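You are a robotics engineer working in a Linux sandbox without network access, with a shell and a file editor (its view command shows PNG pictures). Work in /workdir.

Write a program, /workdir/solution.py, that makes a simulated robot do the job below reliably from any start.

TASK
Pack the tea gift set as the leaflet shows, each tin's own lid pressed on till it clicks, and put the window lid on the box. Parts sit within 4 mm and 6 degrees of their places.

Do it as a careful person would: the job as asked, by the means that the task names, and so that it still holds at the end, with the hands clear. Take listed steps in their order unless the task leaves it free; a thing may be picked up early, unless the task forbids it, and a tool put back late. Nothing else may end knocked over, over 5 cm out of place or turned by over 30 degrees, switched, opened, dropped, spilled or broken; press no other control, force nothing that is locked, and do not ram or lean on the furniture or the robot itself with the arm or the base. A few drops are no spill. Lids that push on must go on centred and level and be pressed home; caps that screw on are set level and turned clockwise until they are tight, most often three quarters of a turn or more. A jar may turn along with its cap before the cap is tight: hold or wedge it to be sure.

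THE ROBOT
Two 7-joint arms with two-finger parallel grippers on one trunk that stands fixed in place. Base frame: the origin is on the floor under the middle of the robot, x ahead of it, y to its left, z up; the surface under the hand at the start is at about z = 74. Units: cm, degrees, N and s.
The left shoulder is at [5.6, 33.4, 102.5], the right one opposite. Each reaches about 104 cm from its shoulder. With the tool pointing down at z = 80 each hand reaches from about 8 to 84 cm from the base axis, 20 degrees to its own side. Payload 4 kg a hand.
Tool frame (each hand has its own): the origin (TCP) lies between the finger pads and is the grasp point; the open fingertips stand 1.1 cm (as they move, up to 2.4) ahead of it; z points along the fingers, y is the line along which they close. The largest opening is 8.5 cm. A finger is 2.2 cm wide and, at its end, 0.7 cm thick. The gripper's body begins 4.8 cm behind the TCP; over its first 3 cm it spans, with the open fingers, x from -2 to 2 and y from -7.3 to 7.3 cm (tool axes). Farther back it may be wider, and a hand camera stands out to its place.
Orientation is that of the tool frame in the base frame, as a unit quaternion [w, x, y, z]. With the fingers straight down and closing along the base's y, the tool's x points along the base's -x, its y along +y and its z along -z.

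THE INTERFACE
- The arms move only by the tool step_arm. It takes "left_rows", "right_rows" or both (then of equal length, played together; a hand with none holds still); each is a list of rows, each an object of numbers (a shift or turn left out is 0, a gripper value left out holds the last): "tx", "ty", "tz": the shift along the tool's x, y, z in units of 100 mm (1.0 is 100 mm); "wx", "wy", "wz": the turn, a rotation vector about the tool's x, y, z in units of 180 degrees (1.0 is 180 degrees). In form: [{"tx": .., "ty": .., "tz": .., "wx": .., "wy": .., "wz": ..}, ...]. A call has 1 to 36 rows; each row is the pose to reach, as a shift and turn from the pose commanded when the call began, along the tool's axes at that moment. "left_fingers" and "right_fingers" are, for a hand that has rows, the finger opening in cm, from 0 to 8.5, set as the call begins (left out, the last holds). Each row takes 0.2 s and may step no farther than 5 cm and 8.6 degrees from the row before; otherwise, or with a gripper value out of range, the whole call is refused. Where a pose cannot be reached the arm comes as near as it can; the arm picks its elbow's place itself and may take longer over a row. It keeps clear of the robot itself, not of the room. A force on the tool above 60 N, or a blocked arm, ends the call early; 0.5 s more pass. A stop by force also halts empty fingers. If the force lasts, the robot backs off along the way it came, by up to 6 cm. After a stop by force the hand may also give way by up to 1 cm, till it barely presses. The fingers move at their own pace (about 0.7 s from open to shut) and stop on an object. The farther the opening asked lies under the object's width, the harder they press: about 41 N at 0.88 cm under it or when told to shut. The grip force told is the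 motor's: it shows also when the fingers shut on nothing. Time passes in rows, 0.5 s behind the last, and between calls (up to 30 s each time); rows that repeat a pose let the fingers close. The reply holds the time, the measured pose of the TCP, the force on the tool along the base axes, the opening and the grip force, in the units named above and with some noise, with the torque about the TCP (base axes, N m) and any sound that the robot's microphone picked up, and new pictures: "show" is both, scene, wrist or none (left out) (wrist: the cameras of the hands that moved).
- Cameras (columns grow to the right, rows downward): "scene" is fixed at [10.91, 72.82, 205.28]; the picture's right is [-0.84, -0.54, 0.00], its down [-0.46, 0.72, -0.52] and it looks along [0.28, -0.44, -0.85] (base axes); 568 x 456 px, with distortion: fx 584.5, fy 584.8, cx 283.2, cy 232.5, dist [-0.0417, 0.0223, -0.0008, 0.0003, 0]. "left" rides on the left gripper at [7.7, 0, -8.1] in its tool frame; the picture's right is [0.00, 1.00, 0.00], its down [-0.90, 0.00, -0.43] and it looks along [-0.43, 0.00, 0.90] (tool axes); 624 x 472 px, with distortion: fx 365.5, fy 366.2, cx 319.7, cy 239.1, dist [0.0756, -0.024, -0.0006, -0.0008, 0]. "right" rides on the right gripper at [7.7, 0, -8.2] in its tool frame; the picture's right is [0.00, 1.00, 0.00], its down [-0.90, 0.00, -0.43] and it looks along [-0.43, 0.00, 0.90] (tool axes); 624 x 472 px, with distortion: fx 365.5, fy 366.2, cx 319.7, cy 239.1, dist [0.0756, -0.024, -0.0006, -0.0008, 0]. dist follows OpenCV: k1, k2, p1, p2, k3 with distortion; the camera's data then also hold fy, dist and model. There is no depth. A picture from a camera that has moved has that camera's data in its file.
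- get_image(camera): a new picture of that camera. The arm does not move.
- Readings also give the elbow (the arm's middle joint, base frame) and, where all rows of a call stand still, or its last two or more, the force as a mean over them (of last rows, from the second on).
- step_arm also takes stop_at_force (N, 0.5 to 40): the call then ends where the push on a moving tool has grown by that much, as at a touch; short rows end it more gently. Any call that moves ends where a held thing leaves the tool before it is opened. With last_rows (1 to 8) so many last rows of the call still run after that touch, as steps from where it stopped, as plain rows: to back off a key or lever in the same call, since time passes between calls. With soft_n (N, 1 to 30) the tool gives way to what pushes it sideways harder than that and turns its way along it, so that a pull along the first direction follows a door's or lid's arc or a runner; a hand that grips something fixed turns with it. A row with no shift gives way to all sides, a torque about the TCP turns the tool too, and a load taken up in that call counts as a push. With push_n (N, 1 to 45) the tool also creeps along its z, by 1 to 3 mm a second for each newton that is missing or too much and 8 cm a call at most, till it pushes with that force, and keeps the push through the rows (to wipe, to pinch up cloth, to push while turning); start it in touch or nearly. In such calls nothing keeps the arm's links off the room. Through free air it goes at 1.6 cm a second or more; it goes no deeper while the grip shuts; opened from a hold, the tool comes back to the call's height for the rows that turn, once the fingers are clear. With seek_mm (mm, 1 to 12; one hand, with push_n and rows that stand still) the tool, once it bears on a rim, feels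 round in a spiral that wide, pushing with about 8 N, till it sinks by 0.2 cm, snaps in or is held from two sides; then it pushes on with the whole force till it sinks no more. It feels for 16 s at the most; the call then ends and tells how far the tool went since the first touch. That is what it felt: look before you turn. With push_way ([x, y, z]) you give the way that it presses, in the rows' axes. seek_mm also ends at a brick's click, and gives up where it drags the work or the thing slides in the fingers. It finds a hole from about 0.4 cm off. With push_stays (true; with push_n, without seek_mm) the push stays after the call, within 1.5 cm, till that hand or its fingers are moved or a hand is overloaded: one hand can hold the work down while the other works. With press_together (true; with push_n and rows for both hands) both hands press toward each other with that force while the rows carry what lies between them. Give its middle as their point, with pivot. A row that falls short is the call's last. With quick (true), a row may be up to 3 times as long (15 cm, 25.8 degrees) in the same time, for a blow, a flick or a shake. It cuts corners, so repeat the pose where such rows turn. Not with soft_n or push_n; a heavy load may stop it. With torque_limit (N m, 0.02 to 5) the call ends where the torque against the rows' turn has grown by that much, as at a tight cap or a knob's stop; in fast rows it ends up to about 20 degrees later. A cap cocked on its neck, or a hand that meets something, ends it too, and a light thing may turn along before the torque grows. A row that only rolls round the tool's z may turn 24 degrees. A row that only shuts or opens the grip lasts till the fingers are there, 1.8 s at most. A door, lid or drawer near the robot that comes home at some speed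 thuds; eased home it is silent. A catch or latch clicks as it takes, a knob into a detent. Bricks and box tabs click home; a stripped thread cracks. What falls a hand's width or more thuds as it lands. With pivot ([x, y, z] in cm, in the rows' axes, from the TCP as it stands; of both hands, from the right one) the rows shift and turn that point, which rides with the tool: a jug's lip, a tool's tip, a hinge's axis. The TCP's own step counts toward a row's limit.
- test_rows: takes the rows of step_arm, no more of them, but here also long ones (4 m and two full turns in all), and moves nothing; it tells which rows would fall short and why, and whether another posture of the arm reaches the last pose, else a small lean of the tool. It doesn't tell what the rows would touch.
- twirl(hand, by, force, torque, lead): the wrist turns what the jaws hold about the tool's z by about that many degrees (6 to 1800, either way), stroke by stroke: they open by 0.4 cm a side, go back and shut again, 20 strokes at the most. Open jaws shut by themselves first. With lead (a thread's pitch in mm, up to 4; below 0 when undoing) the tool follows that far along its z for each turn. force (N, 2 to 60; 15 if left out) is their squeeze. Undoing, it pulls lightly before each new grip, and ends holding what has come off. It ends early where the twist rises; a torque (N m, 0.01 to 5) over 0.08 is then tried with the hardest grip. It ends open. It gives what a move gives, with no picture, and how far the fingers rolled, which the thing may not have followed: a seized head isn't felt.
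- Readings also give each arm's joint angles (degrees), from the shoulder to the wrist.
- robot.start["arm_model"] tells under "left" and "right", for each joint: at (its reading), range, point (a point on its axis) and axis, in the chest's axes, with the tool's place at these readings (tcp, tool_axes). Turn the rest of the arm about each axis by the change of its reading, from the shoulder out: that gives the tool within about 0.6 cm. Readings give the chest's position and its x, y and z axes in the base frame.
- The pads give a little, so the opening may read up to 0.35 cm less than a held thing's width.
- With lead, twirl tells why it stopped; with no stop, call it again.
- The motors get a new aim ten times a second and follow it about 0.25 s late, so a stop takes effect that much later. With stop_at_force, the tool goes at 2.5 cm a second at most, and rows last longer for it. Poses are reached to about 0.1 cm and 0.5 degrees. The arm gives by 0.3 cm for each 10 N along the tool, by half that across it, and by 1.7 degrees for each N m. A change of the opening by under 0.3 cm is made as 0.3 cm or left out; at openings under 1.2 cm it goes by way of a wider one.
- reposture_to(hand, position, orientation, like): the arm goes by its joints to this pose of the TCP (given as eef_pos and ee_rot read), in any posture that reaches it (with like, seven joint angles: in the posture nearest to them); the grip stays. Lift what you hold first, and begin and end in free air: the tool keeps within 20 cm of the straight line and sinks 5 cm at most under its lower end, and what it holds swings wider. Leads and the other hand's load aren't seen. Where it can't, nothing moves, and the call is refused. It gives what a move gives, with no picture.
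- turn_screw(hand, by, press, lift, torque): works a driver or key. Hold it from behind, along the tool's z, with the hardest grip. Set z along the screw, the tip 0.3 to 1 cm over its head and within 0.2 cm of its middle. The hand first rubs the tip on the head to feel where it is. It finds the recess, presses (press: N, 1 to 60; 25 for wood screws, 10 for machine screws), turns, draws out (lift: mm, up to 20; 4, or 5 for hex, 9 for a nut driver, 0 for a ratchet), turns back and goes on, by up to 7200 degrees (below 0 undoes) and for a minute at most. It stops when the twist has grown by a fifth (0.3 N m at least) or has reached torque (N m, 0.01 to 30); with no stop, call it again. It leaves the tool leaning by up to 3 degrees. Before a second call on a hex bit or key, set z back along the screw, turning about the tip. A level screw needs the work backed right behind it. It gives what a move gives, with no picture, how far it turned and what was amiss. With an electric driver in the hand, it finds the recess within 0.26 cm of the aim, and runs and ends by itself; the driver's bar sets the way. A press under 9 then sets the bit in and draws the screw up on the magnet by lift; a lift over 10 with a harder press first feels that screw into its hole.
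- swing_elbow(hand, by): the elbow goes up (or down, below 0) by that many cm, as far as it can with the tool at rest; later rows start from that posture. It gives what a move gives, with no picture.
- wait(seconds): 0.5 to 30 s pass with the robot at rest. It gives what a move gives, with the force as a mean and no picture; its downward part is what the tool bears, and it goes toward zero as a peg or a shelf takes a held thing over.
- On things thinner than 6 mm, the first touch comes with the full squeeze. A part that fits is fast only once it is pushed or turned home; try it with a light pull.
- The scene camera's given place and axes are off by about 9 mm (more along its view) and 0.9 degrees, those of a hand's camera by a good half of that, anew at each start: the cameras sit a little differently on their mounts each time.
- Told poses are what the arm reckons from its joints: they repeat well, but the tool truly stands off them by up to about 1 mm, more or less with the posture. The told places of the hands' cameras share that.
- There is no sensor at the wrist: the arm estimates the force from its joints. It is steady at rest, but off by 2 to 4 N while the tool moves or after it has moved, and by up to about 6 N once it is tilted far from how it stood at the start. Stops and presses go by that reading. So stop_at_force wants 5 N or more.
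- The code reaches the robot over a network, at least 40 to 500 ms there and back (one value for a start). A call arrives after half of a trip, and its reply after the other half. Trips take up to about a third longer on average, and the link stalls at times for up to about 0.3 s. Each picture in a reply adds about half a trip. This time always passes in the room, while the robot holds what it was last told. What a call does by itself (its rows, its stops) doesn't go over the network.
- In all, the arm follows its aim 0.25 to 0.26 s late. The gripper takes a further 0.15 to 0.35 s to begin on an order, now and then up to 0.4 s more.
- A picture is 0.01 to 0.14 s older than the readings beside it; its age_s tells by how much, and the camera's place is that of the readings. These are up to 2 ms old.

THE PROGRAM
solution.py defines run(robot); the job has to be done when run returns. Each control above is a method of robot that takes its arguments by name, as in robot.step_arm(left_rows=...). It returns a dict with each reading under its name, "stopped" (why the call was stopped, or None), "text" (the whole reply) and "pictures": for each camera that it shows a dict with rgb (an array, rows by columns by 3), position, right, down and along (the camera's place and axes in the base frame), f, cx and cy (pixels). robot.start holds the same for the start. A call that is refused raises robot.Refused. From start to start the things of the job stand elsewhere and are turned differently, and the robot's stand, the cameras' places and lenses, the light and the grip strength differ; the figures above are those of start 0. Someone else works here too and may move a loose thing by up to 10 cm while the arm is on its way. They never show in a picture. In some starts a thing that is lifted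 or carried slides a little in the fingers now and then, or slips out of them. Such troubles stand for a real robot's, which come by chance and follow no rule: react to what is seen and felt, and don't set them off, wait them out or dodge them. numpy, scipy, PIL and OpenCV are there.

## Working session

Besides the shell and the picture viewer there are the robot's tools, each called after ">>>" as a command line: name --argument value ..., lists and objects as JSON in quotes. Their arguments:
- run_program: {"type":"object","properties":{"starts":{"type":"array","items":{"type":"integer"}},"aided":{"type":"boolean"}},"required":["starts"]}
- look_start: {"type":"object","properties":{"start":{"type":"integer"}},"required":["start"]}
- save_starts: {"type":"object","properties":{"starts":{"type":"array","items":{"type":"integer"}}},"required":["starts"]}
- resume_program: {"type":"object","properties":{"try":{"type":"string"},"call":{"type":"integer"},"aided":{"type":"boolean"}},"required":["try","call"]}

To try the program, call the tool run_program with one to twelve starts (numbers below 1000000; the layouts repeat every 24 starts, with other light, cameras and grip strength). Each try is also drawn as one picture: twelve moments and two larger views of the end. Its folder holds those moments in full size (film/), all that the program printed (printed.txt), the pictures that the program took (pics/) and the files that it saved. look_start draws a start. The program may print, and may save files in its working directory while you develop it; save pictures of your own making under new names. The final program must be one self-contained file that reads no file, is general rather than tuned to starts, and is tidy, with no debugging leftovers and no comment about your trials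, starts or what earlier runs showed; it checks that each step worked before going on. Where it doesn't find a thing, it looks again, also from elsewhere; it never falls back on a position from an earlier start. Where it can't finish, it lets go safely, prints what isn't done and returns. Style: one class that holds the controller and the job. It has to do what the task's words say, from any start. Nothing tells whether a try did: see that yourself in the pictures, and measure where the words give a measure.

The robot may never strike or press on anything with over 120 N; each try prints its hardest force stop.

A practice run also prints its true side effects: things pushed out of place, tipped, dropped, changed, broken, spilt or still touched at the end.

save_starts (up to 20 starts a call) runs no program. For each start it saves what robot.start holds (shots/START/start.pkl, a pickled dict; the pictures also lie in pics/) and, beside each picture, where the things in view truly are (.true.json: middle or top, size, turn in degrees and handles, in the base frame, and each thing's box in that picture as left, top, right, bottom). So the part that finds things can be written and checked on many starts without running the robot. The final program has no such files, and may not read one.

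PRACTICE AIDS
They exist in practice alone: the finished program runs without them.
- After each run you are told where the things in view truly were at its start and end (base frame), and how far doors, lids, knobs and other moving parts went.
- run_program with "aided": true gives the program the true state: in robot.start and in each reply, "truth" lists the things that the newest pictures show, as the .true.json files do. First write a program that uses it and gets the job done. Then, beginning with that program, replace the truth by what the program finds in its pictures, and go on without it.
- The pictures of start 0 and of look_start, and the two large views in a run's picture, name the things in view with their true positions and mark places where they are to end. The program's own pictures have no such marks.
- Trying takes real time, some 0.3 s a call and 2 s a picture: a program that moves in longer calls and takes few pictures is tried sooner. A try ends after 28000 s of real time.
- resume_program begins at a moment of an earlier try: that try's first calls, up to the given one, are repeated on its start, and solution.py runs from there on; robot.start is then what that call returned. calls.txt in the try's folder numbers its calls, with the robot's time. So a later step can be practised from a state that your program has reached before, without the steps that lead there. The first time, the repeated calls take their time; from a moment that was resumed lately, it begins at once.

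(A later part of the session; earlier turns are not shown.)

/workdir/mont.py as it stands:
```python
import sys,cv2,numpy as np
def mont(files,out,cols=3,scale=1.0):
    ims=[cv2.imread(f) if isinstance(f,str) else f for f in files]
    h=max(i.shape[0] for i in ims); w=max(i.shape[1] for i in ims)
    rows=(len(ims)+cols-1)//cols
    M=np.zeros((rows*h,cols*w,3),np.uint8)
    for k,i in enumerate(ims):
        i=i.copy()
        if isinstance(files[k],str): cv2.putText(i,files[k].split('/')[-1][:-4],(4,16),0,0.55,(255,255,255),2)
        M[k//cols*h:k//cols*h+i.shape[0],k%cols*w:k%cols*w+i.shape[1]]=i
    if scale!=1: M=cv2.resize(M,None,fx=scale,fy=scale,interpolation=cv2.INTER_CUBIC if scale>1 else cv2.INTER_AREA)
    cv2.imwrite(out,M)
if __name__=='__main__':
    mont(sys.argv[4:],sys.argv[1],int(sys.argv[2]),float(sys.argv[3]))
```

View /workdir/view/a.png

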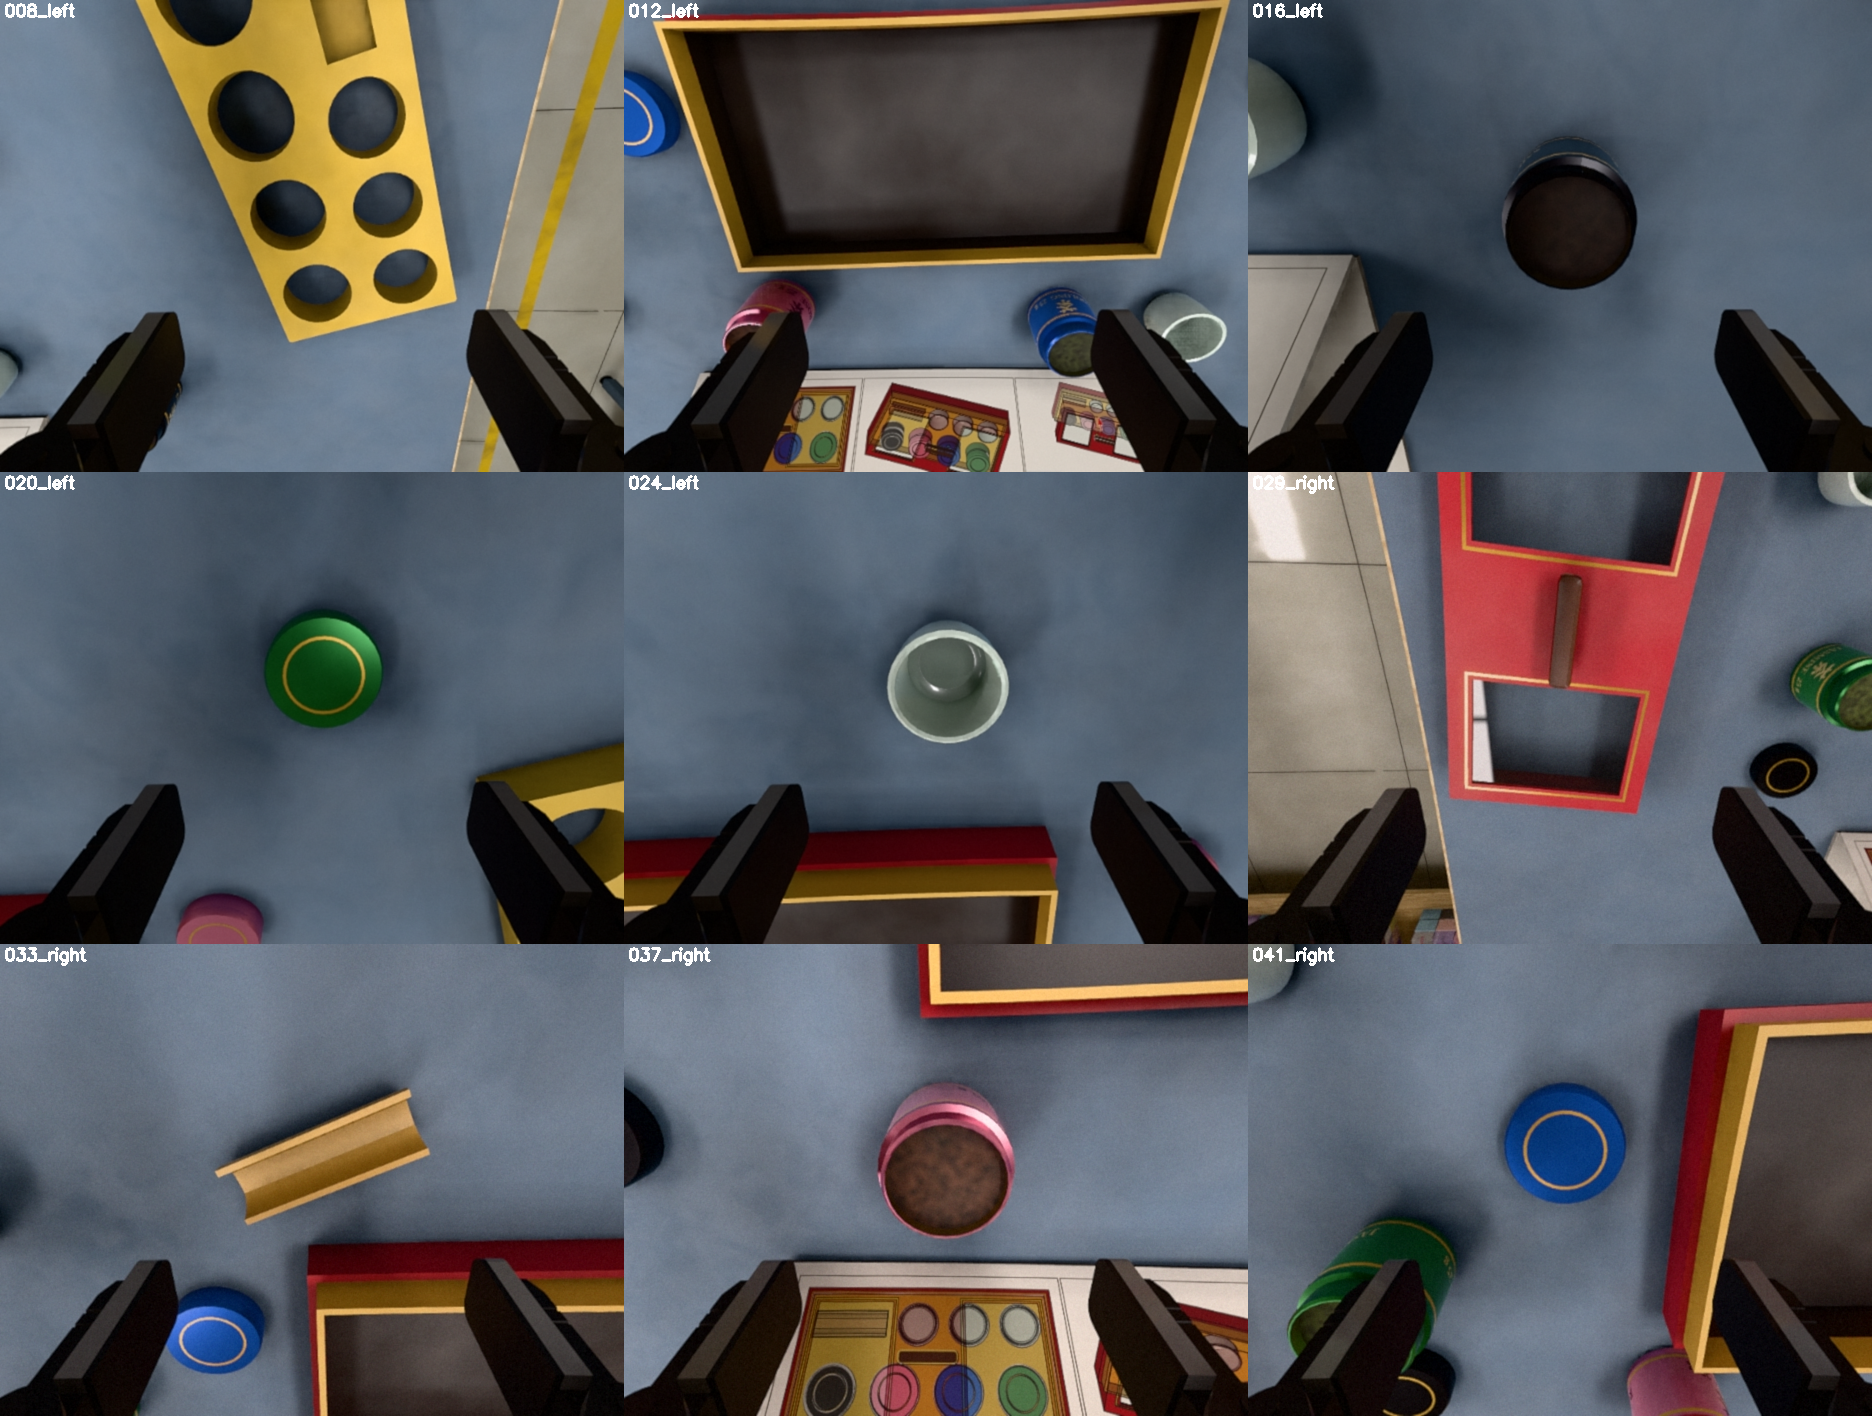

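```bash
cd /workdir; cat > exp_base.py <<'E'
import numpy as np, pickle
from scipy.spatial.transform import Rotation as Rot

DOWN = np.diag([-1.0, 1.0, -1.0])
SIDE={'left':1,'right':-1}
def rz(a): return Rot.from_euler('z', a, degrees=True).as_matrix()
def orient(head=0, tilt=0):
    "head: direction in which the camera stands out; tilt>0: fingers lean toward it"
    return rz(head) @ Rot.from_euler('y', -tilt, degrees=True).as_matrix() @ np.diag([1.,-1,-1])
def wrap(a): return (a+180)%360-180
def heading(R): return np.degrees(np.arctan2(R[0,1],-R[1,1]))
def az(h,p): return np.degrees(np.arctan2(p[1]-33.4*SIDE[h],p[0]-5.6))
class C:
    def __init__(s, robot):
        s.r = robot; s.last = robot.start; s.shots=[]
    def pose(s, h):
        q = s.last[h+'_ee_rot']
        return np.array(s.last[h+'_eef_pos']), Rot.from_quat([q[1],q[2],q[3],q[0]]).as_matrix()
    def move(s, h, p, R, show=None, tag='', quiet=True, hold=0, step=4.5, **kw):
        p=np.array(p,float)
        p0, R0 = s.pose(h)
        h0,h1=heading(R0),heading(R)
        q7=s.last[h+'_joint angles'][6]
        dh=wrap(h1-h0)
        q=q7-SIDE[h]*(dh-(az(h,p)-az(h,p0)))
        if q>180: dh+=360*SIDE[h]
        if q<-180: dh-=360*SIDE[h]
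        L0,L1=rz(-h0)@R0, rz(-h1)@R
        lw=Rot.from_matrix(L0.T@L1).as_rotvec()
        n = int(max(np.linalg.norm(p-p0)/step, (abs(dh)+np.degrees(np.linalg.norm(lw)))/8))+1
        poses=[(p0+(p-p0)*k/n, rz(h0+dh*k/n)@L0@Rot.from_rotvec(lw*k/n).as_matrix()) for k in list(range(1,n+1))+[n]*hold]
        while poses:
            part,poses=poses[:20],poses[20:]
            rows=[dict(zip(['tx','ty','tz','wx','wy','wz'], map(float,np.r_[R0.T@(a-p0)/10, Rot.from_matrix(R0.T@b).as_rotvec()/np.pi]))) for a,b in part]
            a={h+'_rows':rows}; a.update(kw)
            if show and not poses: a['show']=show
            s.last = s.r.step_arm(**a)
            p0,R0=part[-1]
        e=np.array(s.last[h+'_eef_pos'])-p
        if not quiet or np.linalg.norm(e)>0.5 or s.last['stopped']:
            print(tag,h,p.round(2),'err',e.round(2),Rot.from_matrix(s.pose(h)[1]@R.T).as_rotvec(degrees=True).round(2),'F',s.last[h+'_ft_force'],'gap',s.last[h+'_finger_gap'],s.last[h+'_grip_force'],'q7',s.last[h+'_joint angles'][6],s.last['stopped'],s.last['time'])
        if show: s.shots.append((tag,h,s.last))
        return s.last
    def view(s,h,target,head,tilt,dist,tag,**kw):
        R=orient(head,tilt)
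        along=R@np.array([-0.30,0,0.954])
        p=np.array(target)-along*dist-R@np.array([7.7,0,-8.1])
        return s.move(h,p,R,show='wrist',tag=tag,hold=1,**kw)
E
cat exp_base.py - > solution.py <<'E'
def run(robot):
    c=C(robot)
    T={t['name']:t for t in robot.start['truth']}
    c.move('right',[45,-40,105],orient(90))
    for hd in (150,90,30,-30,-90,-150): c.view('left',T['tea set box']['centre'],hd,10,33,'box')
    c.view('left',T['tea set box']['centre'],-160,-35,28,'box')
    for hd in (-120,-60,0,60,120): c.view('left',T['foam insert']['centre'],hd,10,31,'foam')
    c.view('left',T['foam insert']['centre'],-90,-25,28,'foam')
    for n in ['oolong tea tin','rose tin lid','tasting cup']:
        c.view('left',T[n]['centre'],-170,0,30,n)
        c.view('left',T[n]['centre'],-170,17,19,n)
        c.view('left',T[n]['centre'],-170,-20,19,n)
        c.view('left',T[n]['centre'],-170,-40,20,n)
        c.view('left',T[n]['centre'],-170,-20,30,n)
    c.move('left',[38,19,95],orient(-90))
    c.move('left',[31,19,95],orient(-90))
    for g in (8.5,6.5,5,3,1.2,0):
        c.move('left',[31,19,77.5],orient(-90),left_fingers=g,hold=5,show='wrist',tag='fingers',quiet=False)
        r=c.move('left',[31,19,74.5],orient(-90),step=0.15,stop_at_force=6,quiet=False)
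    print(r['text'])
    for p in ([31,19,80],[31,19,80],[31,19,80],[31.05,19,80],[31.1,19,80],[31.1,19.1,80],[31.1,19.1,80],[31.1,19.1,78],[31.1,19.1,78]):
        c.move('left',p,orient(-90),quiet=False,left_fingers=8.5)
    c.move('left',[31,19,100],orient(-90))
    c.move('left',[45,40,105],orient(-90))
    for hd in (150,90,30,-30,-90): c.view('right',T['tea set box']['centre'],hd,10,33,'box')
    for hd in (-120,-60,0,60,120): c.view('right',T['window lid']['centre'],hd,10,33,'cover')
    c.view('right',T['window lid']['centre'],90,-30,30,'cover')
    c.view('right',T['window lid']['centre'],160,-35,32,'cover')
    for n in ['bamboo scoop','rose tea tin']:
        c.view('right',T[n]['centre'],170,0,30,n)
        c.view('right',T[n]['centre'],170,17,19,n)
        c.view('right',T[n]['centre'],170,-35,20,n)
        c.view('right',T[n]['centre'],113,-35,20,n)
        c.view('right',T[n]['centre'],170,-20,30,n)
    pickle.dump(c.shots,open('shots.pkl','wb'))
E
```

```text
(no output)
```

>>> run_program --starts '[4]' --aided true

```text
start 4: the program ran to its end; ended at 178 s after 80 calls; force stops 0; side effects: none; picture: runs/005_start4/film.png
truly, at the start (base frame, cm): tea set box middle [58.5, 1.6, 76.0], turned -89.0 degrees; foam insert middle [54.0, 47.6, 75.2], turned -163.0 degrees; jasmine tea tin middle [62.7, -25.9, 76.6], turned 149.0 degrees; oolong tea tin middle [72.5, 11.0, 76.6], turned 99.0 degrees; rose tea tin middle [71.4, -11.7, 76.6], turned 34.0 degrees; smoked tea tin middle [75.6, 32.4, 76.6], turned 170.0 degrees; tasting cup middle [72.2, 19.9, 75.9], turned -149.0 degrees; tasting cup middle [49.4, -28.7, 75.9], turned 123.0 degrees; tasting cup middle [40.6, 10.0, 75.9], turned -138.0 degrees; bamboo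 scoop middle [46.2, -12.4, 74.9], turned -67.0 degrees; window lid middle [58.0, -45.8, 77.2], turned 173.0 degrees; jasmine tin lid middle [37.0, 29.5, 74.6], turned -92.0 degrees; oolong tin lid middle [56.5, -18.0, 74.6], turned 4.0 degrees; rose tin lid middle [53.7, 23.2, 74.6], turned -116.0 degrees; smoked tin lid middle [71.3, -27.0, 74.6], turned 139.0 degrees
truly, at the end (base frame, cm): tea set box middle [58.5, 1.6, 76.0], turned -89.0 degrees; foam insert middle [54.0, 47.6, 75.2], turned -163.0 degrees; jasmine tea tin middle [62.7, -25.9, 76.6], turned 149.0 degrees; oolong tea tin middle [72.5, 11.0, 76.6], turned 99.0 degrees; rose tea tin middle [71.4, -11.7, 76.6], turned 34.0 degrees; smoked tea tin middle [75.6, 32.4, 76.6], turned 170.0 degrees; tasting cup middle [72.2, 19.9, 75.9], turned -149.0 degrees; tasting cup middle [40.6, 10.0, 75.9], turned -138.0 degrees; bamboo scoop middle [46.2, -12.4, 74.9], turned -67.0 degrees; window lid middle [58.0, -45.8, 77.2], turned 173.0 degrees; jasmine tin lid middle [37.0, 29.5, 74.6], turned -92.0 degrees; oolong tin lid middle [56.5, -18.0, 74.6], turned 4.0 degrees; rose tin lid middle [53.7, 23.2, 74.6], turned -116.0 degrees; smoked tin lid middle [71.3, -27.0, 74.6], turned 139.0 degrees; leaflet middle [88.1, 0.9, 87.3], turned -91.0 degrees
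ft [31.  19.  77.5] err [-0.01 -0.01 -0.03] [ 0.    0.   -0.16] F [0.8, -0.5, -0.2] gap 0.0 16.1 q7 56.0 None 109.5
 left [31.  19.  74.5] err [-0.04  0.01  1.84] [-0.    0.16  0.32] F [0.6, 0.2, 1.0] gap 0.0 16.6 q7 55.4 stopped in row 10 (left hand): the force on the tool changed by as much as was asked; the commanded pose now lies on the row's line, as far along as the tool got 112.1
time: 112.1
left_eef_pos: [30.96, 19.01, 76.34]
left_ee_rot: [0.001, 0.709, -0.705, -0.001]
left_ft_force: [0.6, 0.2, 1.0]
left_ft_torque: [0.1, -0.08, 0.2]
left_finger_gap: 0.0
left_grip_force: 16.6
left_joint angles: [27.4, 32.2, -2.1, 136.3, 5.3, 11.6, 55.4]
left_elbow: [26.08, 23.19, 138.1]
right_eef_pos: [45.01, -39.99, 104.99]
right_ee_rot: [0.001, 0.706, 0.708, 0.001]
right_ft_force: [2.5, -0.1, 2.1]
right_ft_torque: [0.01, 0.3, 0.12]
right_finger_gap: 8.52
right_grip_force: 0.1
right_joint angles: [-47.6, 19.0, -51.0, 90.4, 15.1, 77.7, 85.2]
right_elbow: [14.4, -43.3, 142.41]
left joints allow a turn about the tool's z of: [190.0, -310.0]
chest position: [0.01, 0.0, 102.47]
chest axes: [[1.0, 0.0, 0.0], [0.0, 1.0, 0.0], [0.0, 0.0, 1.0]]
stopped in row 10 (left hand): the force on the tool changed by as much as was asked; the commanded pose now lies on the row's line, as far along as the tool got
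 left [31. 19. 80.] err [ 0.02 -0.04  0.03] [ 0.16 -0.32 -0.16] F [0.1, -0.4, 0.1] gap 8.52 0.0 q7 55.5 None 113.3
 left [31. 19. 80.] err [-0.01 -0.03  0.01] [ 0.16 -0.16 -0.16] F [0.3, -0.4, 0.1] gap 8.52 0.2 q7 55.5 None 114.1
 left [31. 19. 80.] err [0.   0.   0.01] [-0.32  0.16  0.16] F [0.8, -0.4, -0.2] gap 8.52 0.1 q7 56.4 None 114.8
 left [31.05 19.   80.  ] err [0.03 0.02 0.02] [ 0.32  0.32 -0.16] F [0.9, -0.9, -0.4] gap 8.52 0.1 q7 56.1 None 115.6
 left [31.1 19.  80. ] err [-0.04  0.01 -0.09] [-0.16 -0.32  0.16] F [-0.1, 0.2, -0.4] gap 8.52 0.2 q7 55.9 None 116.4
 left [31.1 19.1 80. ] err [-0.03  0.01  0.01] [-0.32 -0.32  0.16] F [-0.2, 0.1, -0.6] gap 8.52 0.1 q7 56.1 None 117.1
 left [31.1 19.1 80. ] err [-0.02  0.01  0.02] [ 0.32  0.32 -0.32] F [0.0, -0.1, -0.5] gap 8.52 0.2 q7 56.2 None 117.9
 left [31.1 19.1 78. ] err [ 0.07 -0.02  0.03] [0.32 0.32 0.16] F [-0.1, -0.3, 0.9] gap 8.52 0.0 q7 55.3 None 118.7
 left [31.1 19.1 78. ] err [-0.04 -0.02  0.02] [-0.24 -0.24  0.16] F [0.9, 0.2, -0.5] gap 8.52 0.0 q7 55.3 None 119.4
rose tea tin right [ 76.17 -12.54  85.6 ] err [-5.23  0.8   9.62] [ -2.3  -14.15  -0.24] F [0.2, 2.7, 0.8] gap 8.52 0.0 q7 151.2 None 170.2
```

```bash
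cd /workdir; grep -v '^left\|^right\|^chest' runs/005_start4/printed.txt | cut -c1-150 | head -20; ls runs/005_start4; cat > /tmp/a.py <<'E'
import pickle,cv2,sys
sys.path.insert(0,'/workdir')
from mont import mont
S=pickle.load(open('runs/005_start4/shots.pkl','rb'))
print([(i,t) for i,(t,h,r) in enumerate(S) if i==0 or S[i-1][0]!=t], len(S))
print([k for k in S[0][2]])
im=lambda i: S[i][2]['pictures'][S[i][1]]['rgb'][::-1,::-1,::-1].copy()
mont([im(i) for i in (2,6,12,16,21,26,33,44,48)],'view/a.png',3)
E
python3 /tmp/a.py
```

```text
oolong tea tin left [77.27 11.84 85.6 ] err [-5.97 -0.95 11.2 ] [  2.85 -16.52   0.22] F [-0.6, -0.7, -1.3] gap 8.52 0.1 q7 149.8 None 52.0
fingers left [31.  19.  77.5] err [-0.1   0.01  0.03] [ 0.24  0.4  -0.08] F [-0.2, 0.0, 0.1] gap 8.52 0.1 q7 57.2 None 83.4
 left [31.  19.  74.5] err [ 0.03 -0.03  0.56] [-0.08  0.08 -0.16] F [0.7, -0.9, 2.6] gap 8.52 0.5 q7 56.9 None 88.8
fingers left [31.  19.  77.5] err [-0.06  0.03 -0.15] [-0.08  0.08  0.32] F [-0.3, -0.4, -0.6] gap 6.52 0.1 q7 56.8 None 90.5
 left [31.  19.  74.5] err [0.04 0.   1.23] [-0.    0.16  0.32] F [-0.3, -0.4, 0.8] gap 6.52 0.1 q7 56.4 stopped in row 14 (left hand): the force on t
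fingers left [31.  19.  77.5] err [-0.04  0.02 -0.01] [ 0.   -0.32 -0.16] F [0.3, -0.2, -1.1] gap 5.04 0.0 q7 56.4 None 95.7
 left [31.  19.  74.5] err [-0.05 -0.01  1.59] [ 0.   -0.32 -0.16] F [1.0, -0.5, 0.0] gap 5.04 0.1 q7 56.0 stopped in row 11 (left hand): the force on
fingers left [31.  19.  77.5] err [0.08 0.04 0.  ] [-0.    0.16 -0.16] F [0.2, -0.3, -0.7] gap 3.04 0.1 q7 56.5 None 100.3
 left [31.  19.  74.5] err [ 0.   -0.02  1.85] [-0.    0.16  0.16] F [0.5, -0.3, 2.4] gap 3.04 0.1 q7 55.8 None 103.7
fingers left [31.  19.  77.5] err [-0.03  0.   -0.2 ] [-0.    0.16  0.16] F [0.1, -0.5, -0.8] gap 1.24 0.0 q7 55.9 None 105.4
 left [31.  19.  74.5] err [0.02 0.03 1.91] [ 0.    0.   -0.16] F [0.1, 0.8, 1.3] gap 1.24 0.1 q7 56.0 stopped in row 8 (left hand): the force on the 
fingers left [31.  19.  77.5] err [-0.01 -0.01 -0.03] [ 0.    0.   -0.16] F [0.8, -0.5, -0.2] gap 0.0 16.1 q7 56.0 None 109.5
 left [31.  19.  74.5] err [-0.04  0.01  1.84] [-0.    0.16  0.32] F [0.6, 0.2, 1.0] gap 0.0 16.6 q7 55.4 stopped in row 10 (left hand): the force on 
time: 112.1
stopped in row 10 (left hand): the force on the tool changed by as much as was asked; the commanded pose now lies on the row's line, as far along as t
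 left [31. 19. 80.] err [ 0.02 -0.04  0.03] [ 0.16 -0.32 -0.16] F [0.1, -0.4, 0.1] gap 8.52 0.0 q7 55.5 None 113.3
 left [31. 19. 80.] err [-0.01 -0.03  0.01] [ 0.16 -0.16 -0.16] F [0.3, -0.4, 0.1] gap 8.52 0.2 q7 55.5 None 114.1
 left [31. 19. 80.] err [0.   0.   0.01] [-0.32  0.16  0.16] F [0.8, -0.4, -0.2] gap 8.52 0.1 q7 56.4 None 114.8
 left [31.05 19.   80.  ] err [0.03 0.02 0.02] [ 0.32  0.32 -0.16] F [0.9, -0.9, -0.4] gap 8.52 0.1 q7 56.1 None 115.6
 left [31.1 19.  80. ] err [-0.04  0.01 -0.09] [-0.16 -0.32  0.16] F [-0.1, 0.2, -0.4] gap 8.52 0.2 q7 55.9 None 116.4
calls.txt
film
film.png
pics
printed.txt
shots.pkl
solution.py
[(0, 'box'), (7, 'foam'), (13, 'oolong tea tin'), (18, 'rose tin lid'), (23, 'tasting cup'), (28, 'fingers'), (34, 'box'), (39, 'cover'), (46, 'bamboo scoop'), (51, 'rose tea tin')] 56
['stopped', 'text', 'time', 'left_eef_pos', 'left_ee_rot', 'left_ft_force', 'left_ft_torque', 'left_finger_gap', 'left_grip_force', 'left_joint angles', 'left_elbow', 'left hand out of reach, approached as far as the arm can', 'right_eef_pos', 'right_ee_rot', 'right_ft_force', 'right_ft_torque', 'right_finger_gap', 'right_grip_force', 'right_joint angles', 'right_elbow', "left joints allow a turn about the tool's z of", 'chest position', 'chest axes', 'truth', 'pictures']
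```

View /workdir/view/a.png

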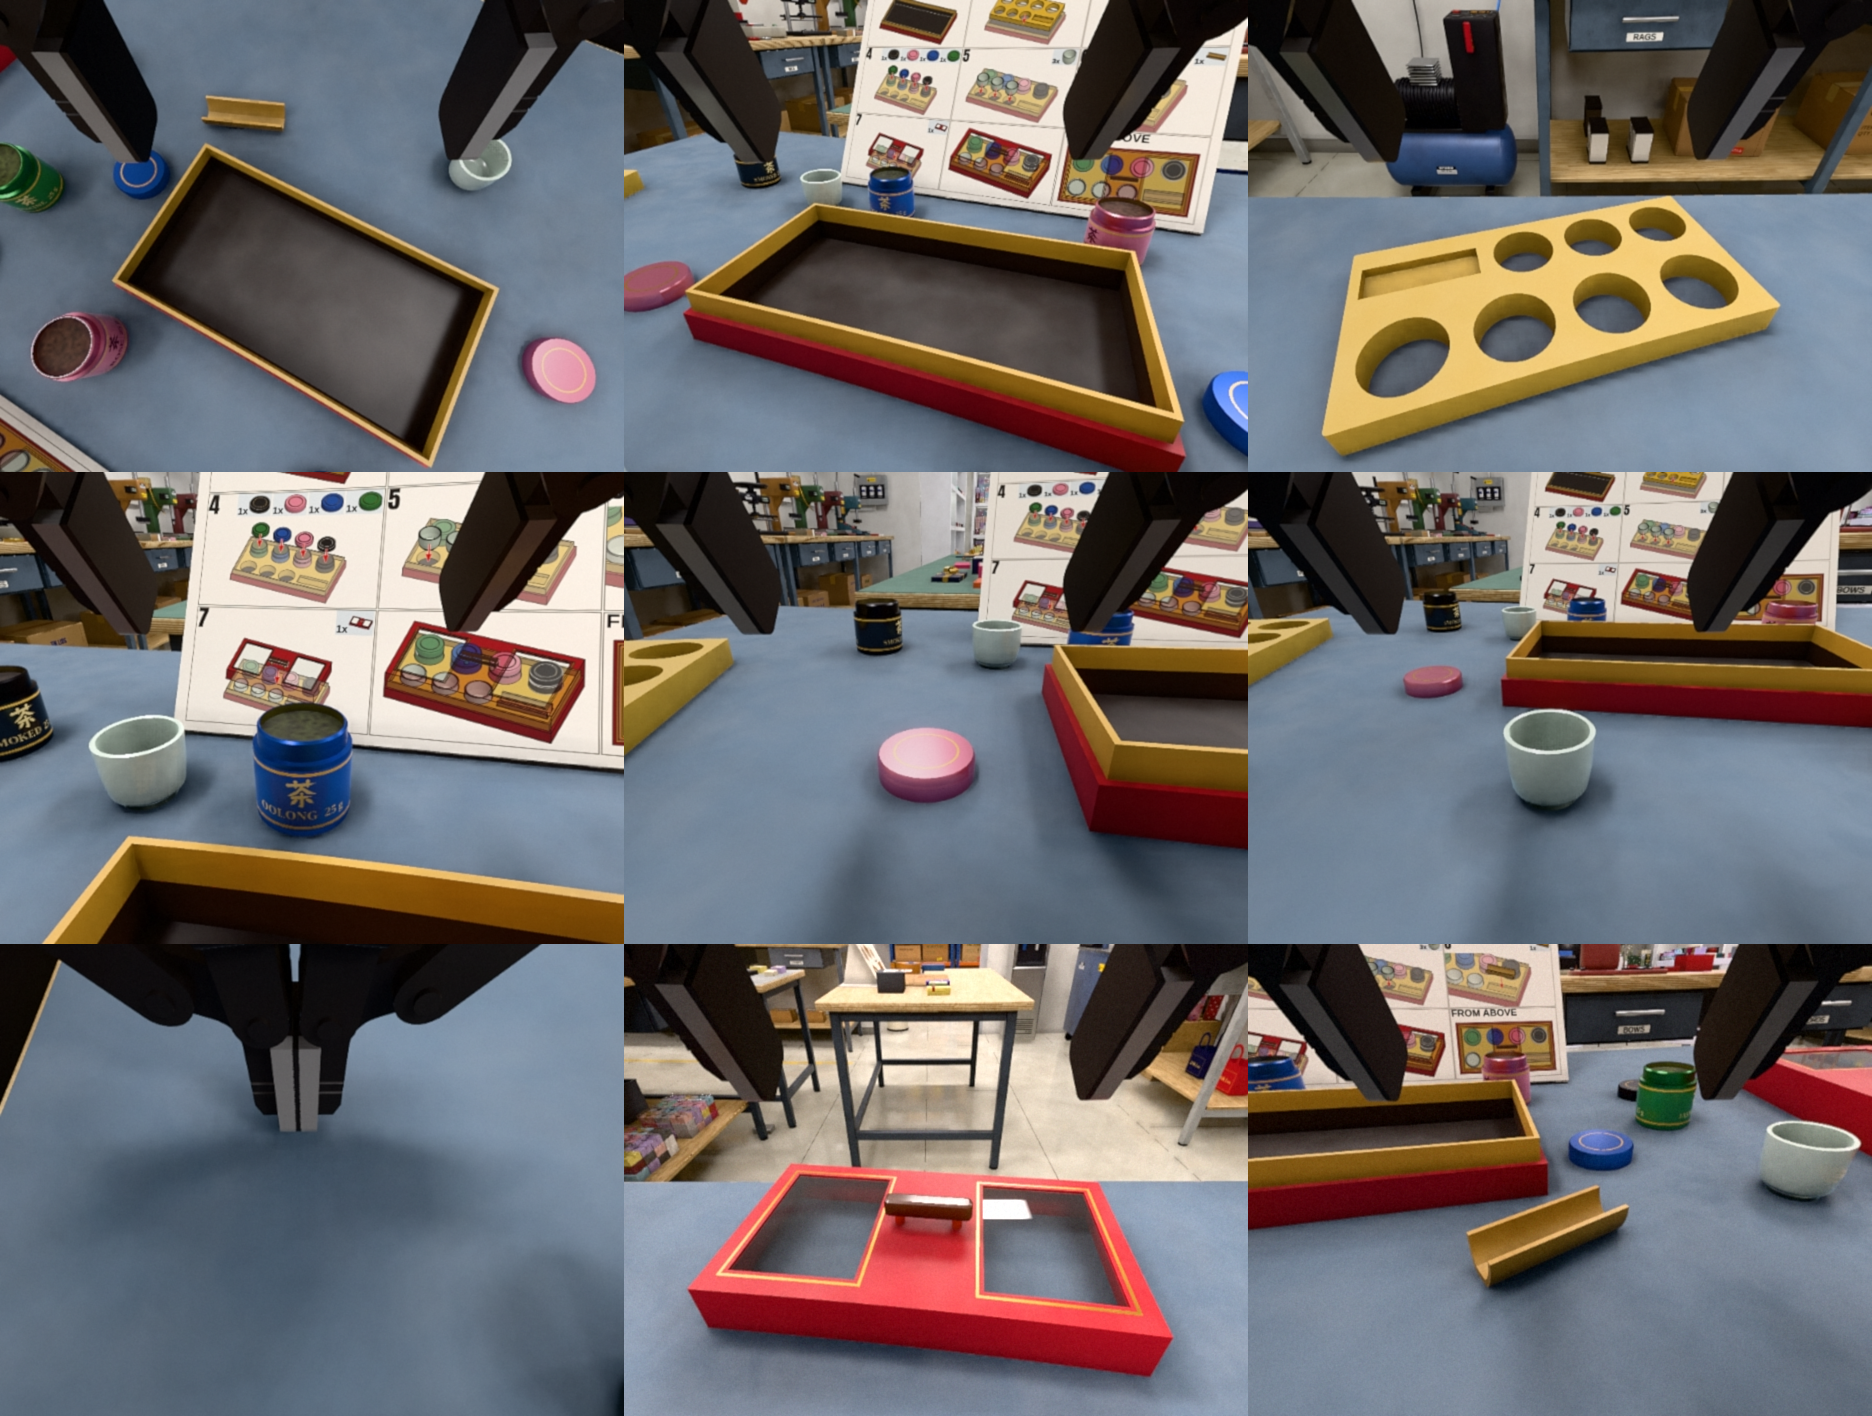

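```bash
cd /workdir; cat > meas.py <<'E'
import pickle,cv2,numpy as np
from scipy.spatial.transform import Rotation as Rot
from scipy.optimize import least_squares
from scipy.ndimage import map_coordinates,gaussian_filter1d
np.set_printoptions(precision=3,suppress=True,linewidth=150)
S=pickle.load(open('runs/005_start4/shots.pkl','rb'))
def pic(i): return S[i][2]['pictures'][S[i][1]]
def cam(p,cal):
    A=np.c_[p['right'],p['down'],p['along']]
    return p['position']+A@cal[:3], A@Rot.from_rotvec(cal[3:6],degrees=True).as_matrix()
def proj(p,cal,P):
    o,A=cam(p,cal); c=(P-o)@A
    x,y=c[...,0]/c[...,2],c[...,1]/c[...,2]; k1,k2,p1,p2,_=p['dist']; r=np.minimum(x*x+y*y,1.6); g=1+k1*r+k2*r*r
    return np.stack([(x*g+2*p1*x*y+p2*(r+2*x*x))*p['f']+p['cx'],(y*g+p1*(r+2*y*y)+2*p2*x*y)*p['fy']+p['cy']],-1)
def rect(a,b,z,cx=0,cy=0,n=25):
    t=np.linspace(-.92,.92,n); o=np.ones(n); P=[];N=[]
    for s in(1,-1):
        P+=[np.c_[cx+t*a,cy+s*b*o,z*o],np.c_[cx+s*a*o,cy+t*b,z*o]]; N+=[np.c_[0*o,s*o,0*o],np.c_[s*o,0*o,0*o]]
    return np.vstack(P),np.vstack(N)
def circ(r,z,cx=0,cy=0,n=40):
    t=np.arange(n)*2*np.pi/n; N=np.c_[np.cos(t),np.sin(t),0*t]
    return N*r+[cx,cy,z],N
def place(PN,q):
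    R=Rot.from_euler('z',q[2],degrees=True).as_matrix()
    return PN[0]@R.T+[q[0],q[1],74],PN[1]@R.T
def search(p,cal,P,N,w,chan,kind,width=0.3):
    im=p['rgb'].astype(float)@np.array(chan)
    ds=0.02; s=np.arange(-w-width,w+width+1e-6,ds)
    T=np.cross(N,[0,0,1.]); T[np.linalg.norm(T,axis=1)<.1]=0
    U=proj(p,cal,P[:,None]+s[None,:,None]*N[:,None])
    pr=map_coordinates(im,[U[...,1],U[...,0]],order=1,cval=np.nan)
    g=gaussian_filter1d(pr,1.5,axis=1,order=1)
    k=int(round(width/2/ds))
    resp=-g*kind if kind else np.roll(g,k,1)-np.roll(g,-k,1)
    resp[:,abs(s)>w]=-1
    ok=~np.isnan(resp).any(1); resp=np.nan_to_num(resp)
    j=resp.argmax(1); ok&=resp.max(1)>0.8
    Q=P+s[j][:,None]*N; u=proj(p,cal,Q); t=proj(p,cal,Q+T*.01)-u; t/=np.linalg.norm(t,axis=1)[:,None]+1e-12
    ok&=~((u[:,1]>300)&((u[:,0]<190)|(u[:,0]>460)))
    return u,np.c_[-t[:,1],t[:,0]],ok
def bundle(x0,feats,ws,prior=None):
    "feats(x)-> list of (i,cal,P,N,chan,kind,width)"
    x=np.array(x0,float)
    for w in ws:
        obs=[search(pic(i),cal,P,N,w,ch,k,wd) for i,cal,P,N,ch,k,wd in feats(x)]
        def f(x,split=False):
            r=[(((proj(pic(F[0]),F[1],F[2])-u)*n).sum(1))[ok] for F,(u,n,ok) in zip(feats(x),obs)]
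            return r if split else np.concatenate(r+[(x-x0)*1e-3])
        x=least_squares(f,x,loss='cauchy',f_scale=max(0.5,w*4),x_scale='jac').x
    print('med res',np.array([np.median(abs(r)) if len(r) else 0 for r in f(x,True)])[:24])
    return x
def ortho(i,cal,q,z,a,b,res=0.025):
    X,Y=np.meshgrid(np.arange(-a,a+1e-6,res),np.arange(b,-b-1e-6,-res))
    P=place((np.stack([X,Y,X*0+z],-1),np.zeros(3)),q)[0]
    U=proj(pic(i),cal,P).astype(np.float32)
    return cv2.remap(pic(i)['rgb'],U[...,0],U[...,1],cv2.INTER_CUBIC)
if __name__=='__main__':
    G=(0.3,1,-0.3)
    def feats(x):
        F=[(i,x[:6],*place(rect(x[12],x[13],4),x[6:9]),G,0,.36) for i in range(0,7)]
        F+=[(i,x[:6],*place(rect(13.6,6.7,2.4),x[9:12]),G,1,.3) for i in range(7,13)]
        F+=[(i,x[14:20],*place(rect(x[12],x[13],4),x[20:23]),G,0,.36) for i in range(34,39)]
        return F
    x=bundle([0]*6+[58.5,1.6,-89,54,47.6,-163,13.9,7.0]+[0]*6+[58.5,1.6,-89],feats,[1.2,.6,.3,.2])
    print(x)
    pickle.dump(x,open('/tmp/x.pkl','wb'))
    cl,cr=x[:6],x[14:20]
    print('rim',bundle([14.05,7.15,13.75,6.85,4],lambda y:[(i,cl,*place(rect(y[2*k],y[2*k+1],y[4]),x[6:9]),G,1-2*k,.2) for i in range(7) for k in (0,1)],[.2,.12]))
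    print('foam',bundle([13.6,6.7,2.4],lambda y:[(i,cl,*place(rect(*y),x[9:12]),G,1,.2) for i in range(7,13)],[.2,.12]))
    for c in [(2.7,-9.9,3.2),(2.7,-3.3,3.2),(2.7,3.3,3.2),(2.7,9.9,3.2),(2.4,-10,-3.3),(2.4,-4.3,-3.3),(2.4,1.4,-3.3)]:
        print('hole r,z,x,y',bundle([c[0],2.4,c[1],c[2]],lambda y:[(i,cl,*place(circ(*y),x[9:12]),G,-1,.2) for i in range(7,13)],[.6,.3,.12]))
    print('slot',bundle([4.2,1.5,2.4,8.7,-3.3],lambda y:[(i,cl,*place(rect(*y),x[9:12]),G,-1,.2) for i in range(7,13)],[.4,.2,.12]))
    a=ortho(8,cl,x[9:12],2.4,15,8); b=ortho(41,cr,[58,-45.8,173],4.2,15,8)
    cv2.imwrite('view/a.png',np.vstack([a,b])[...,::-1])
E
python3 meas.py
```

```text
med res [0.255 0.039 0.176 0.034 0.271 0.142 1.203 0.062 0.241 0.211 0.068 0.269 0.326 0.207 0.226 0.202 0.202 0.202]
[  -0.333    0.368    0.652    0.382    0.64    -0.652   58.441    1.566  -87.521   54.066   47.607 -162.078   13.827    6.942    0.172    0.005
    1.003   -0.249   -0.999    5.994   58.484    1.597  -94.568]
med res [0.244 0.27  0.199 0.22  0.284 0.267 0.202 0.106 0.395 0.253 0.219 0.2   0.64  0.593]
rim [14.041  7.13  13.713  6.797  3.895]
med res [0.016 0.287 0.218 0.006 0.281 0.357]
foam [13.602  6.704  2.395]
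med res [0.207 0.342 0.264 0.218 0.237 0.498]
hole r,z,x,y [ 2.566  2.408 -9.884  3.194]
med res [0.253 0.328 0.046 0.285 0.2   0.837]
hole r,z,x,y [ 2.561  2.394 -3.296  3.198]
med res [0.272 0.245 0.197 0.201 0.247 0.881]
hole r,z,x,y [2.566 2.373 3.313 3.197]
med res [0.246 0.256 0.184 0.05  0.471 0.531]
hole r,z,x,y [2.572 2.329 9.929 3.199]
med res [0.216 0.293 0.281 0.14  0.463 0.45 ]
hole r,z,x,y [  2.318   2.367 -10.393  -3.403]
med res [0.231 0.255 0.244 0.263 0.492 0.48 ]
hole r,z,x,y [ 2.316  2.335 -4.595 -3.406]
med res [0.252 0.242 0.217 0.25  0.411 0.525]
hole r,z,x,y [ 2.315  2.317  1.212 -3.406]
med res [0.022 0.245 0.206 0.247 0.538 0.311]
slot [ 4.091  1.438  2.271  8.825 -3.41 ]
```

View /workdir/view/a.png

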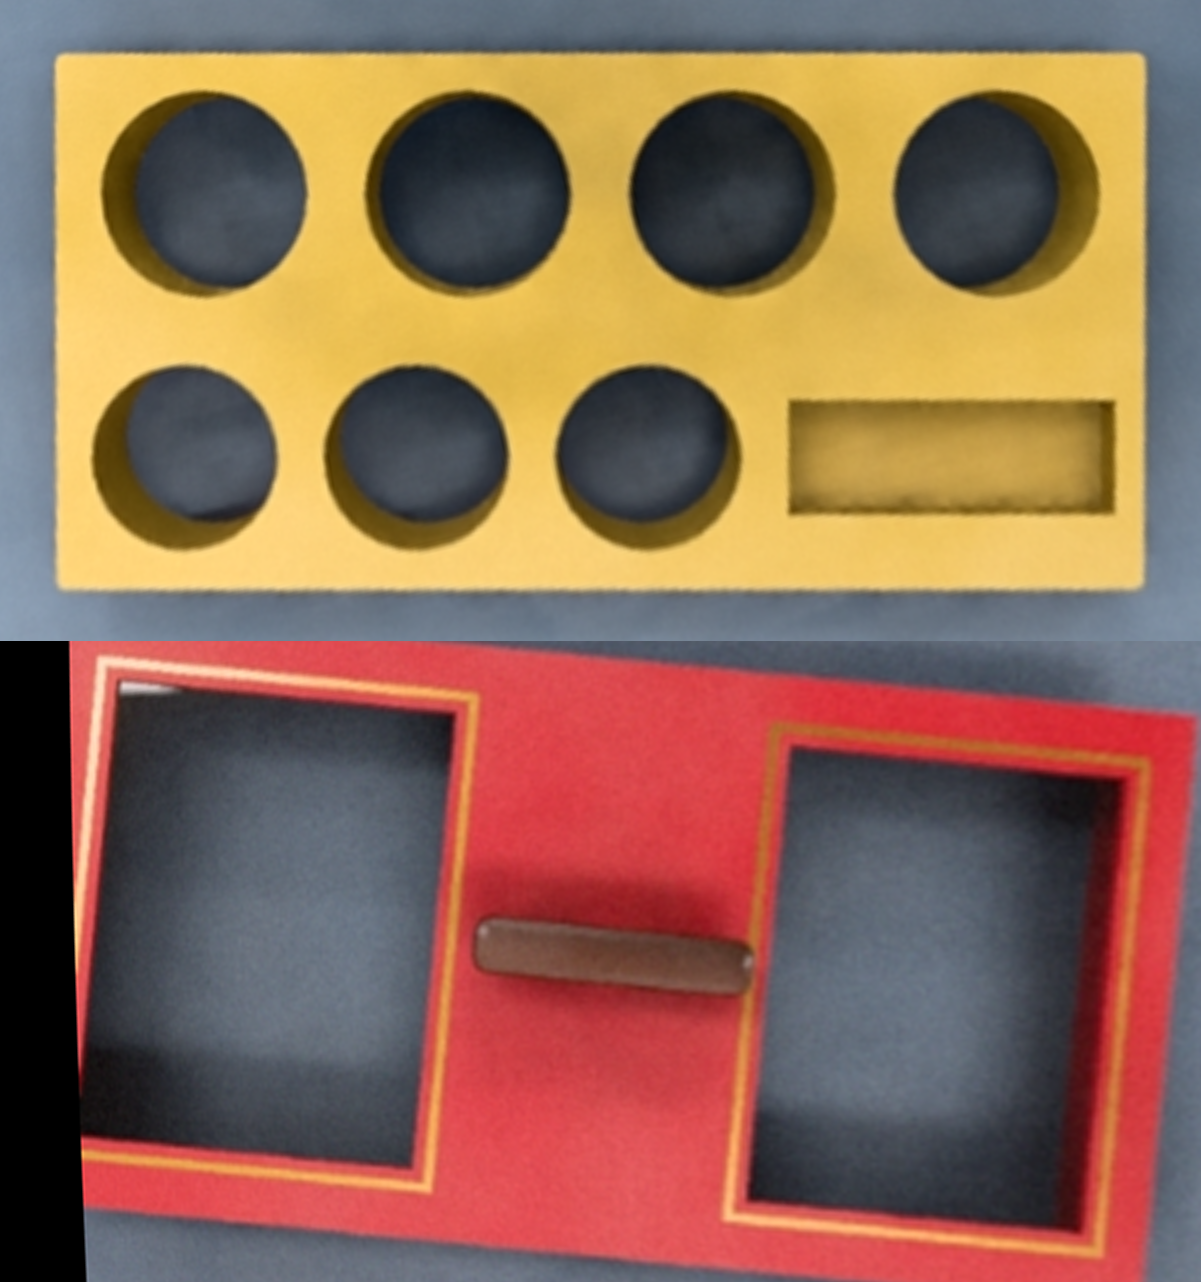

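```bash
cd /workdir; cat > /tmp/b.py <<'E'
import sys; sys.path.insert(0,'/workdir')
from meas import *
G=(0.3,1,-0.3); GG=(0,1,0); RED=(1,-.5,-.5)
names=dict(cl=[0]*6,cr=[0]*6,box=[58.5,1.6,-89],foam=[54,47.6,-163],rim=[13.87,6.97],cov=[58,-45.8,173],covz=[4.2],cup=[40.6,10,2.1],lid=[53.7,23.2,1.7])
def unpack(x):
    d={};k=0
    for n,v in names.items(): d[n]=x[k:k+len(v)];k+=len(v)
    return d
def feats(x):
    d=unpack(x)
    F=[(i,d['cl'],*place(rect(*d['rim'],4),d['box']),G,0,.36) for i in range(0,6)]
    F+=[(i,d['cl'],*place(rect(13.6,6.7,2.4),d['foam']),G,1,.3) for i in range(7,13)]
    F+=[(i,d['cr'],*place(rect(*d['rim'],4),d['box']),G,0,.36) for i in range(34,39)]
    F+=[(i,d['cr'],*place(rect(14.4,7.5,d['covz'][0]),d['cov']),RED,1,.3) for i in range(39,44)]
    F+=[(i,d['cl'],*place(circ(d['cup'][2],3.8),[*d['cup'][:2],0]),GG,0,.26) for i in (23,24,25,27)]
    F+=[(i,d['cl'],*place(circ(d['lid'][2],1.3),[*d['lid'][:2],0]),(0,3,-3),0,.2) for i in (18,19,20,22)]
    return F
x=bundle(sum(names.values(),[]),feats,[1.0,.6,.3,.2])
d=unpack(x); print(d); pickle.dump(d,open('/tmp/d.pkl','wb'))
cl,cr=d['cl'],d['cr']
print('rim',bundle([14.05,7.15,13.75,6.85,4],lambda y:[(i,cl,*place(rect(y[2*k],y[2*k+1],y[4]),d['box']),G,1-2*k,.2) for i in range(7) for k in (0,1)],[.2,.12]))
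for c in [(2.6,-9.9,3.2),(2.6,3.3,3.2),(2.3,-10.4,-3.4),(2.3,1.2,-3.4)]:
    print('hole r,z,x,y',bundle([c[0],2.4,c[1],c[2]],lambda y:[(i,cl,*place(circ(*y),d['foam']),G,-1,.2) for i in range(7,13)],[.3,.12]))
for s in(1,-1): print('frame',bundle([4.7,6.2,4.2,8.6*s,0],lambda y:[(i,cr,*place(rect(*y),d['cov']),(0,1,-.6),0,.24) for i in range(39,46)],[.6,.3,.15]))
def side(i,cal,c,a=4,z0=-0.5,z1=7,yaw=None,off=0):
    o,A=cam(pic(i),cal); v=np.r_[c,0]-o; v[2]=0; v/=np.linalg.norm(v)
    if yaw is not None:
        w=np.array([np.cos(np.radians(yaw)),np.sin(np.radians(yaw)),0]); v=w*np.sign(w@v)
    t=np.cross(v,[0,0,1])
    X,Z=np.meshgrid(np.arange(-a,a+1e-6,1/60),np.arange(z1,z0-1e-6,-1/60))
    U=proj(pic(i),cal,np.r_[c,74]-v*off+X[...,None]*t+Z[...,None]*[0,0,1]).astype(np.float32)
    im=cv2.remap(pic(i)['rgb'],U[...,0],U[...,1],cv2.INTER_CUBIC)
    im[::60,::4]=255; im[::4,::60]=255
    return im
a=[side(16,cl,[72.5,11]),side(26,cl,d['cup'][:2]),side(44,cr,d['cov'][:2],yaw=d['cov'][2]+90,off=.6)]
b=[side(6,cl,d['box'][:2],yaw=d['box'][2]+90,off=7.5),side(49,cr,[46.2,-12.4],yaw=-67,off=4)]
R=Rot.from_euler('z',d['foam'][2],degrees=True).as_matrix()
b+=[side(12,cl,d['foam'][:2]+(R@[8.8,-3.4,0])[:2],yaw=d['foam'][2]+90,off=-1.45)]
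def top(i,cal,q,z):
    im=ortho(i,cal,q,z,4,3,1/60); im[::60,::4]=255; im[::4,::60]=255; return im
c=[top(24,cl,[*d['cup'][:2],0],3.8),top(47,cr,[46.2,-12.4,-67],1.9),top(51,cr,[71.4,-11.7,0],5.2)]
cv2.imwrite('view/a.png',np.vstack([np.hstack(a),np.hstack(b),np.hstack(c)])[...,::-1])
E
python3 /tmp/b.py | grep -v '^med'
```

```text
{'cl': array([-0.239,  0.249,  0.642,  0.18 ,  0.515, -0.839]), 'cr': array([-0.329,  0.006,  1.005, -0.251,  0.932, -0.919]), 'box': array([ 58.46 ,   1.583, -87.365]), 'foam': array([  54.068,   47.602, -161.92 ]), 'rim': array([13.835,  6.943]), 'cov': array([ 57.979, -45.892, 174.633]), 'covz': array([3.986]), 'cup': array([40.529, 10.039,  2.147]), 'lid': array([53.684, 23.178,  1.63 ])}
rim [14.066  7.147 13.739  6.814  3.843]
hole r,z,x,y [ 2.567  2.379 -9.893  3.195]
hole r,z,x,y [2.569 2.332 3.314 3.2  ]
hole r,z,x,y [  2.317   2.37  -10.393  -3.402]
hole r,z,x,y [ 2.319  2.285  1.21  -3.412]
frame [ 4.678  6.189  4.058  8.486 -0.005]
frame [ 4.709  6.204  3.958 -8.489  0.002]
```

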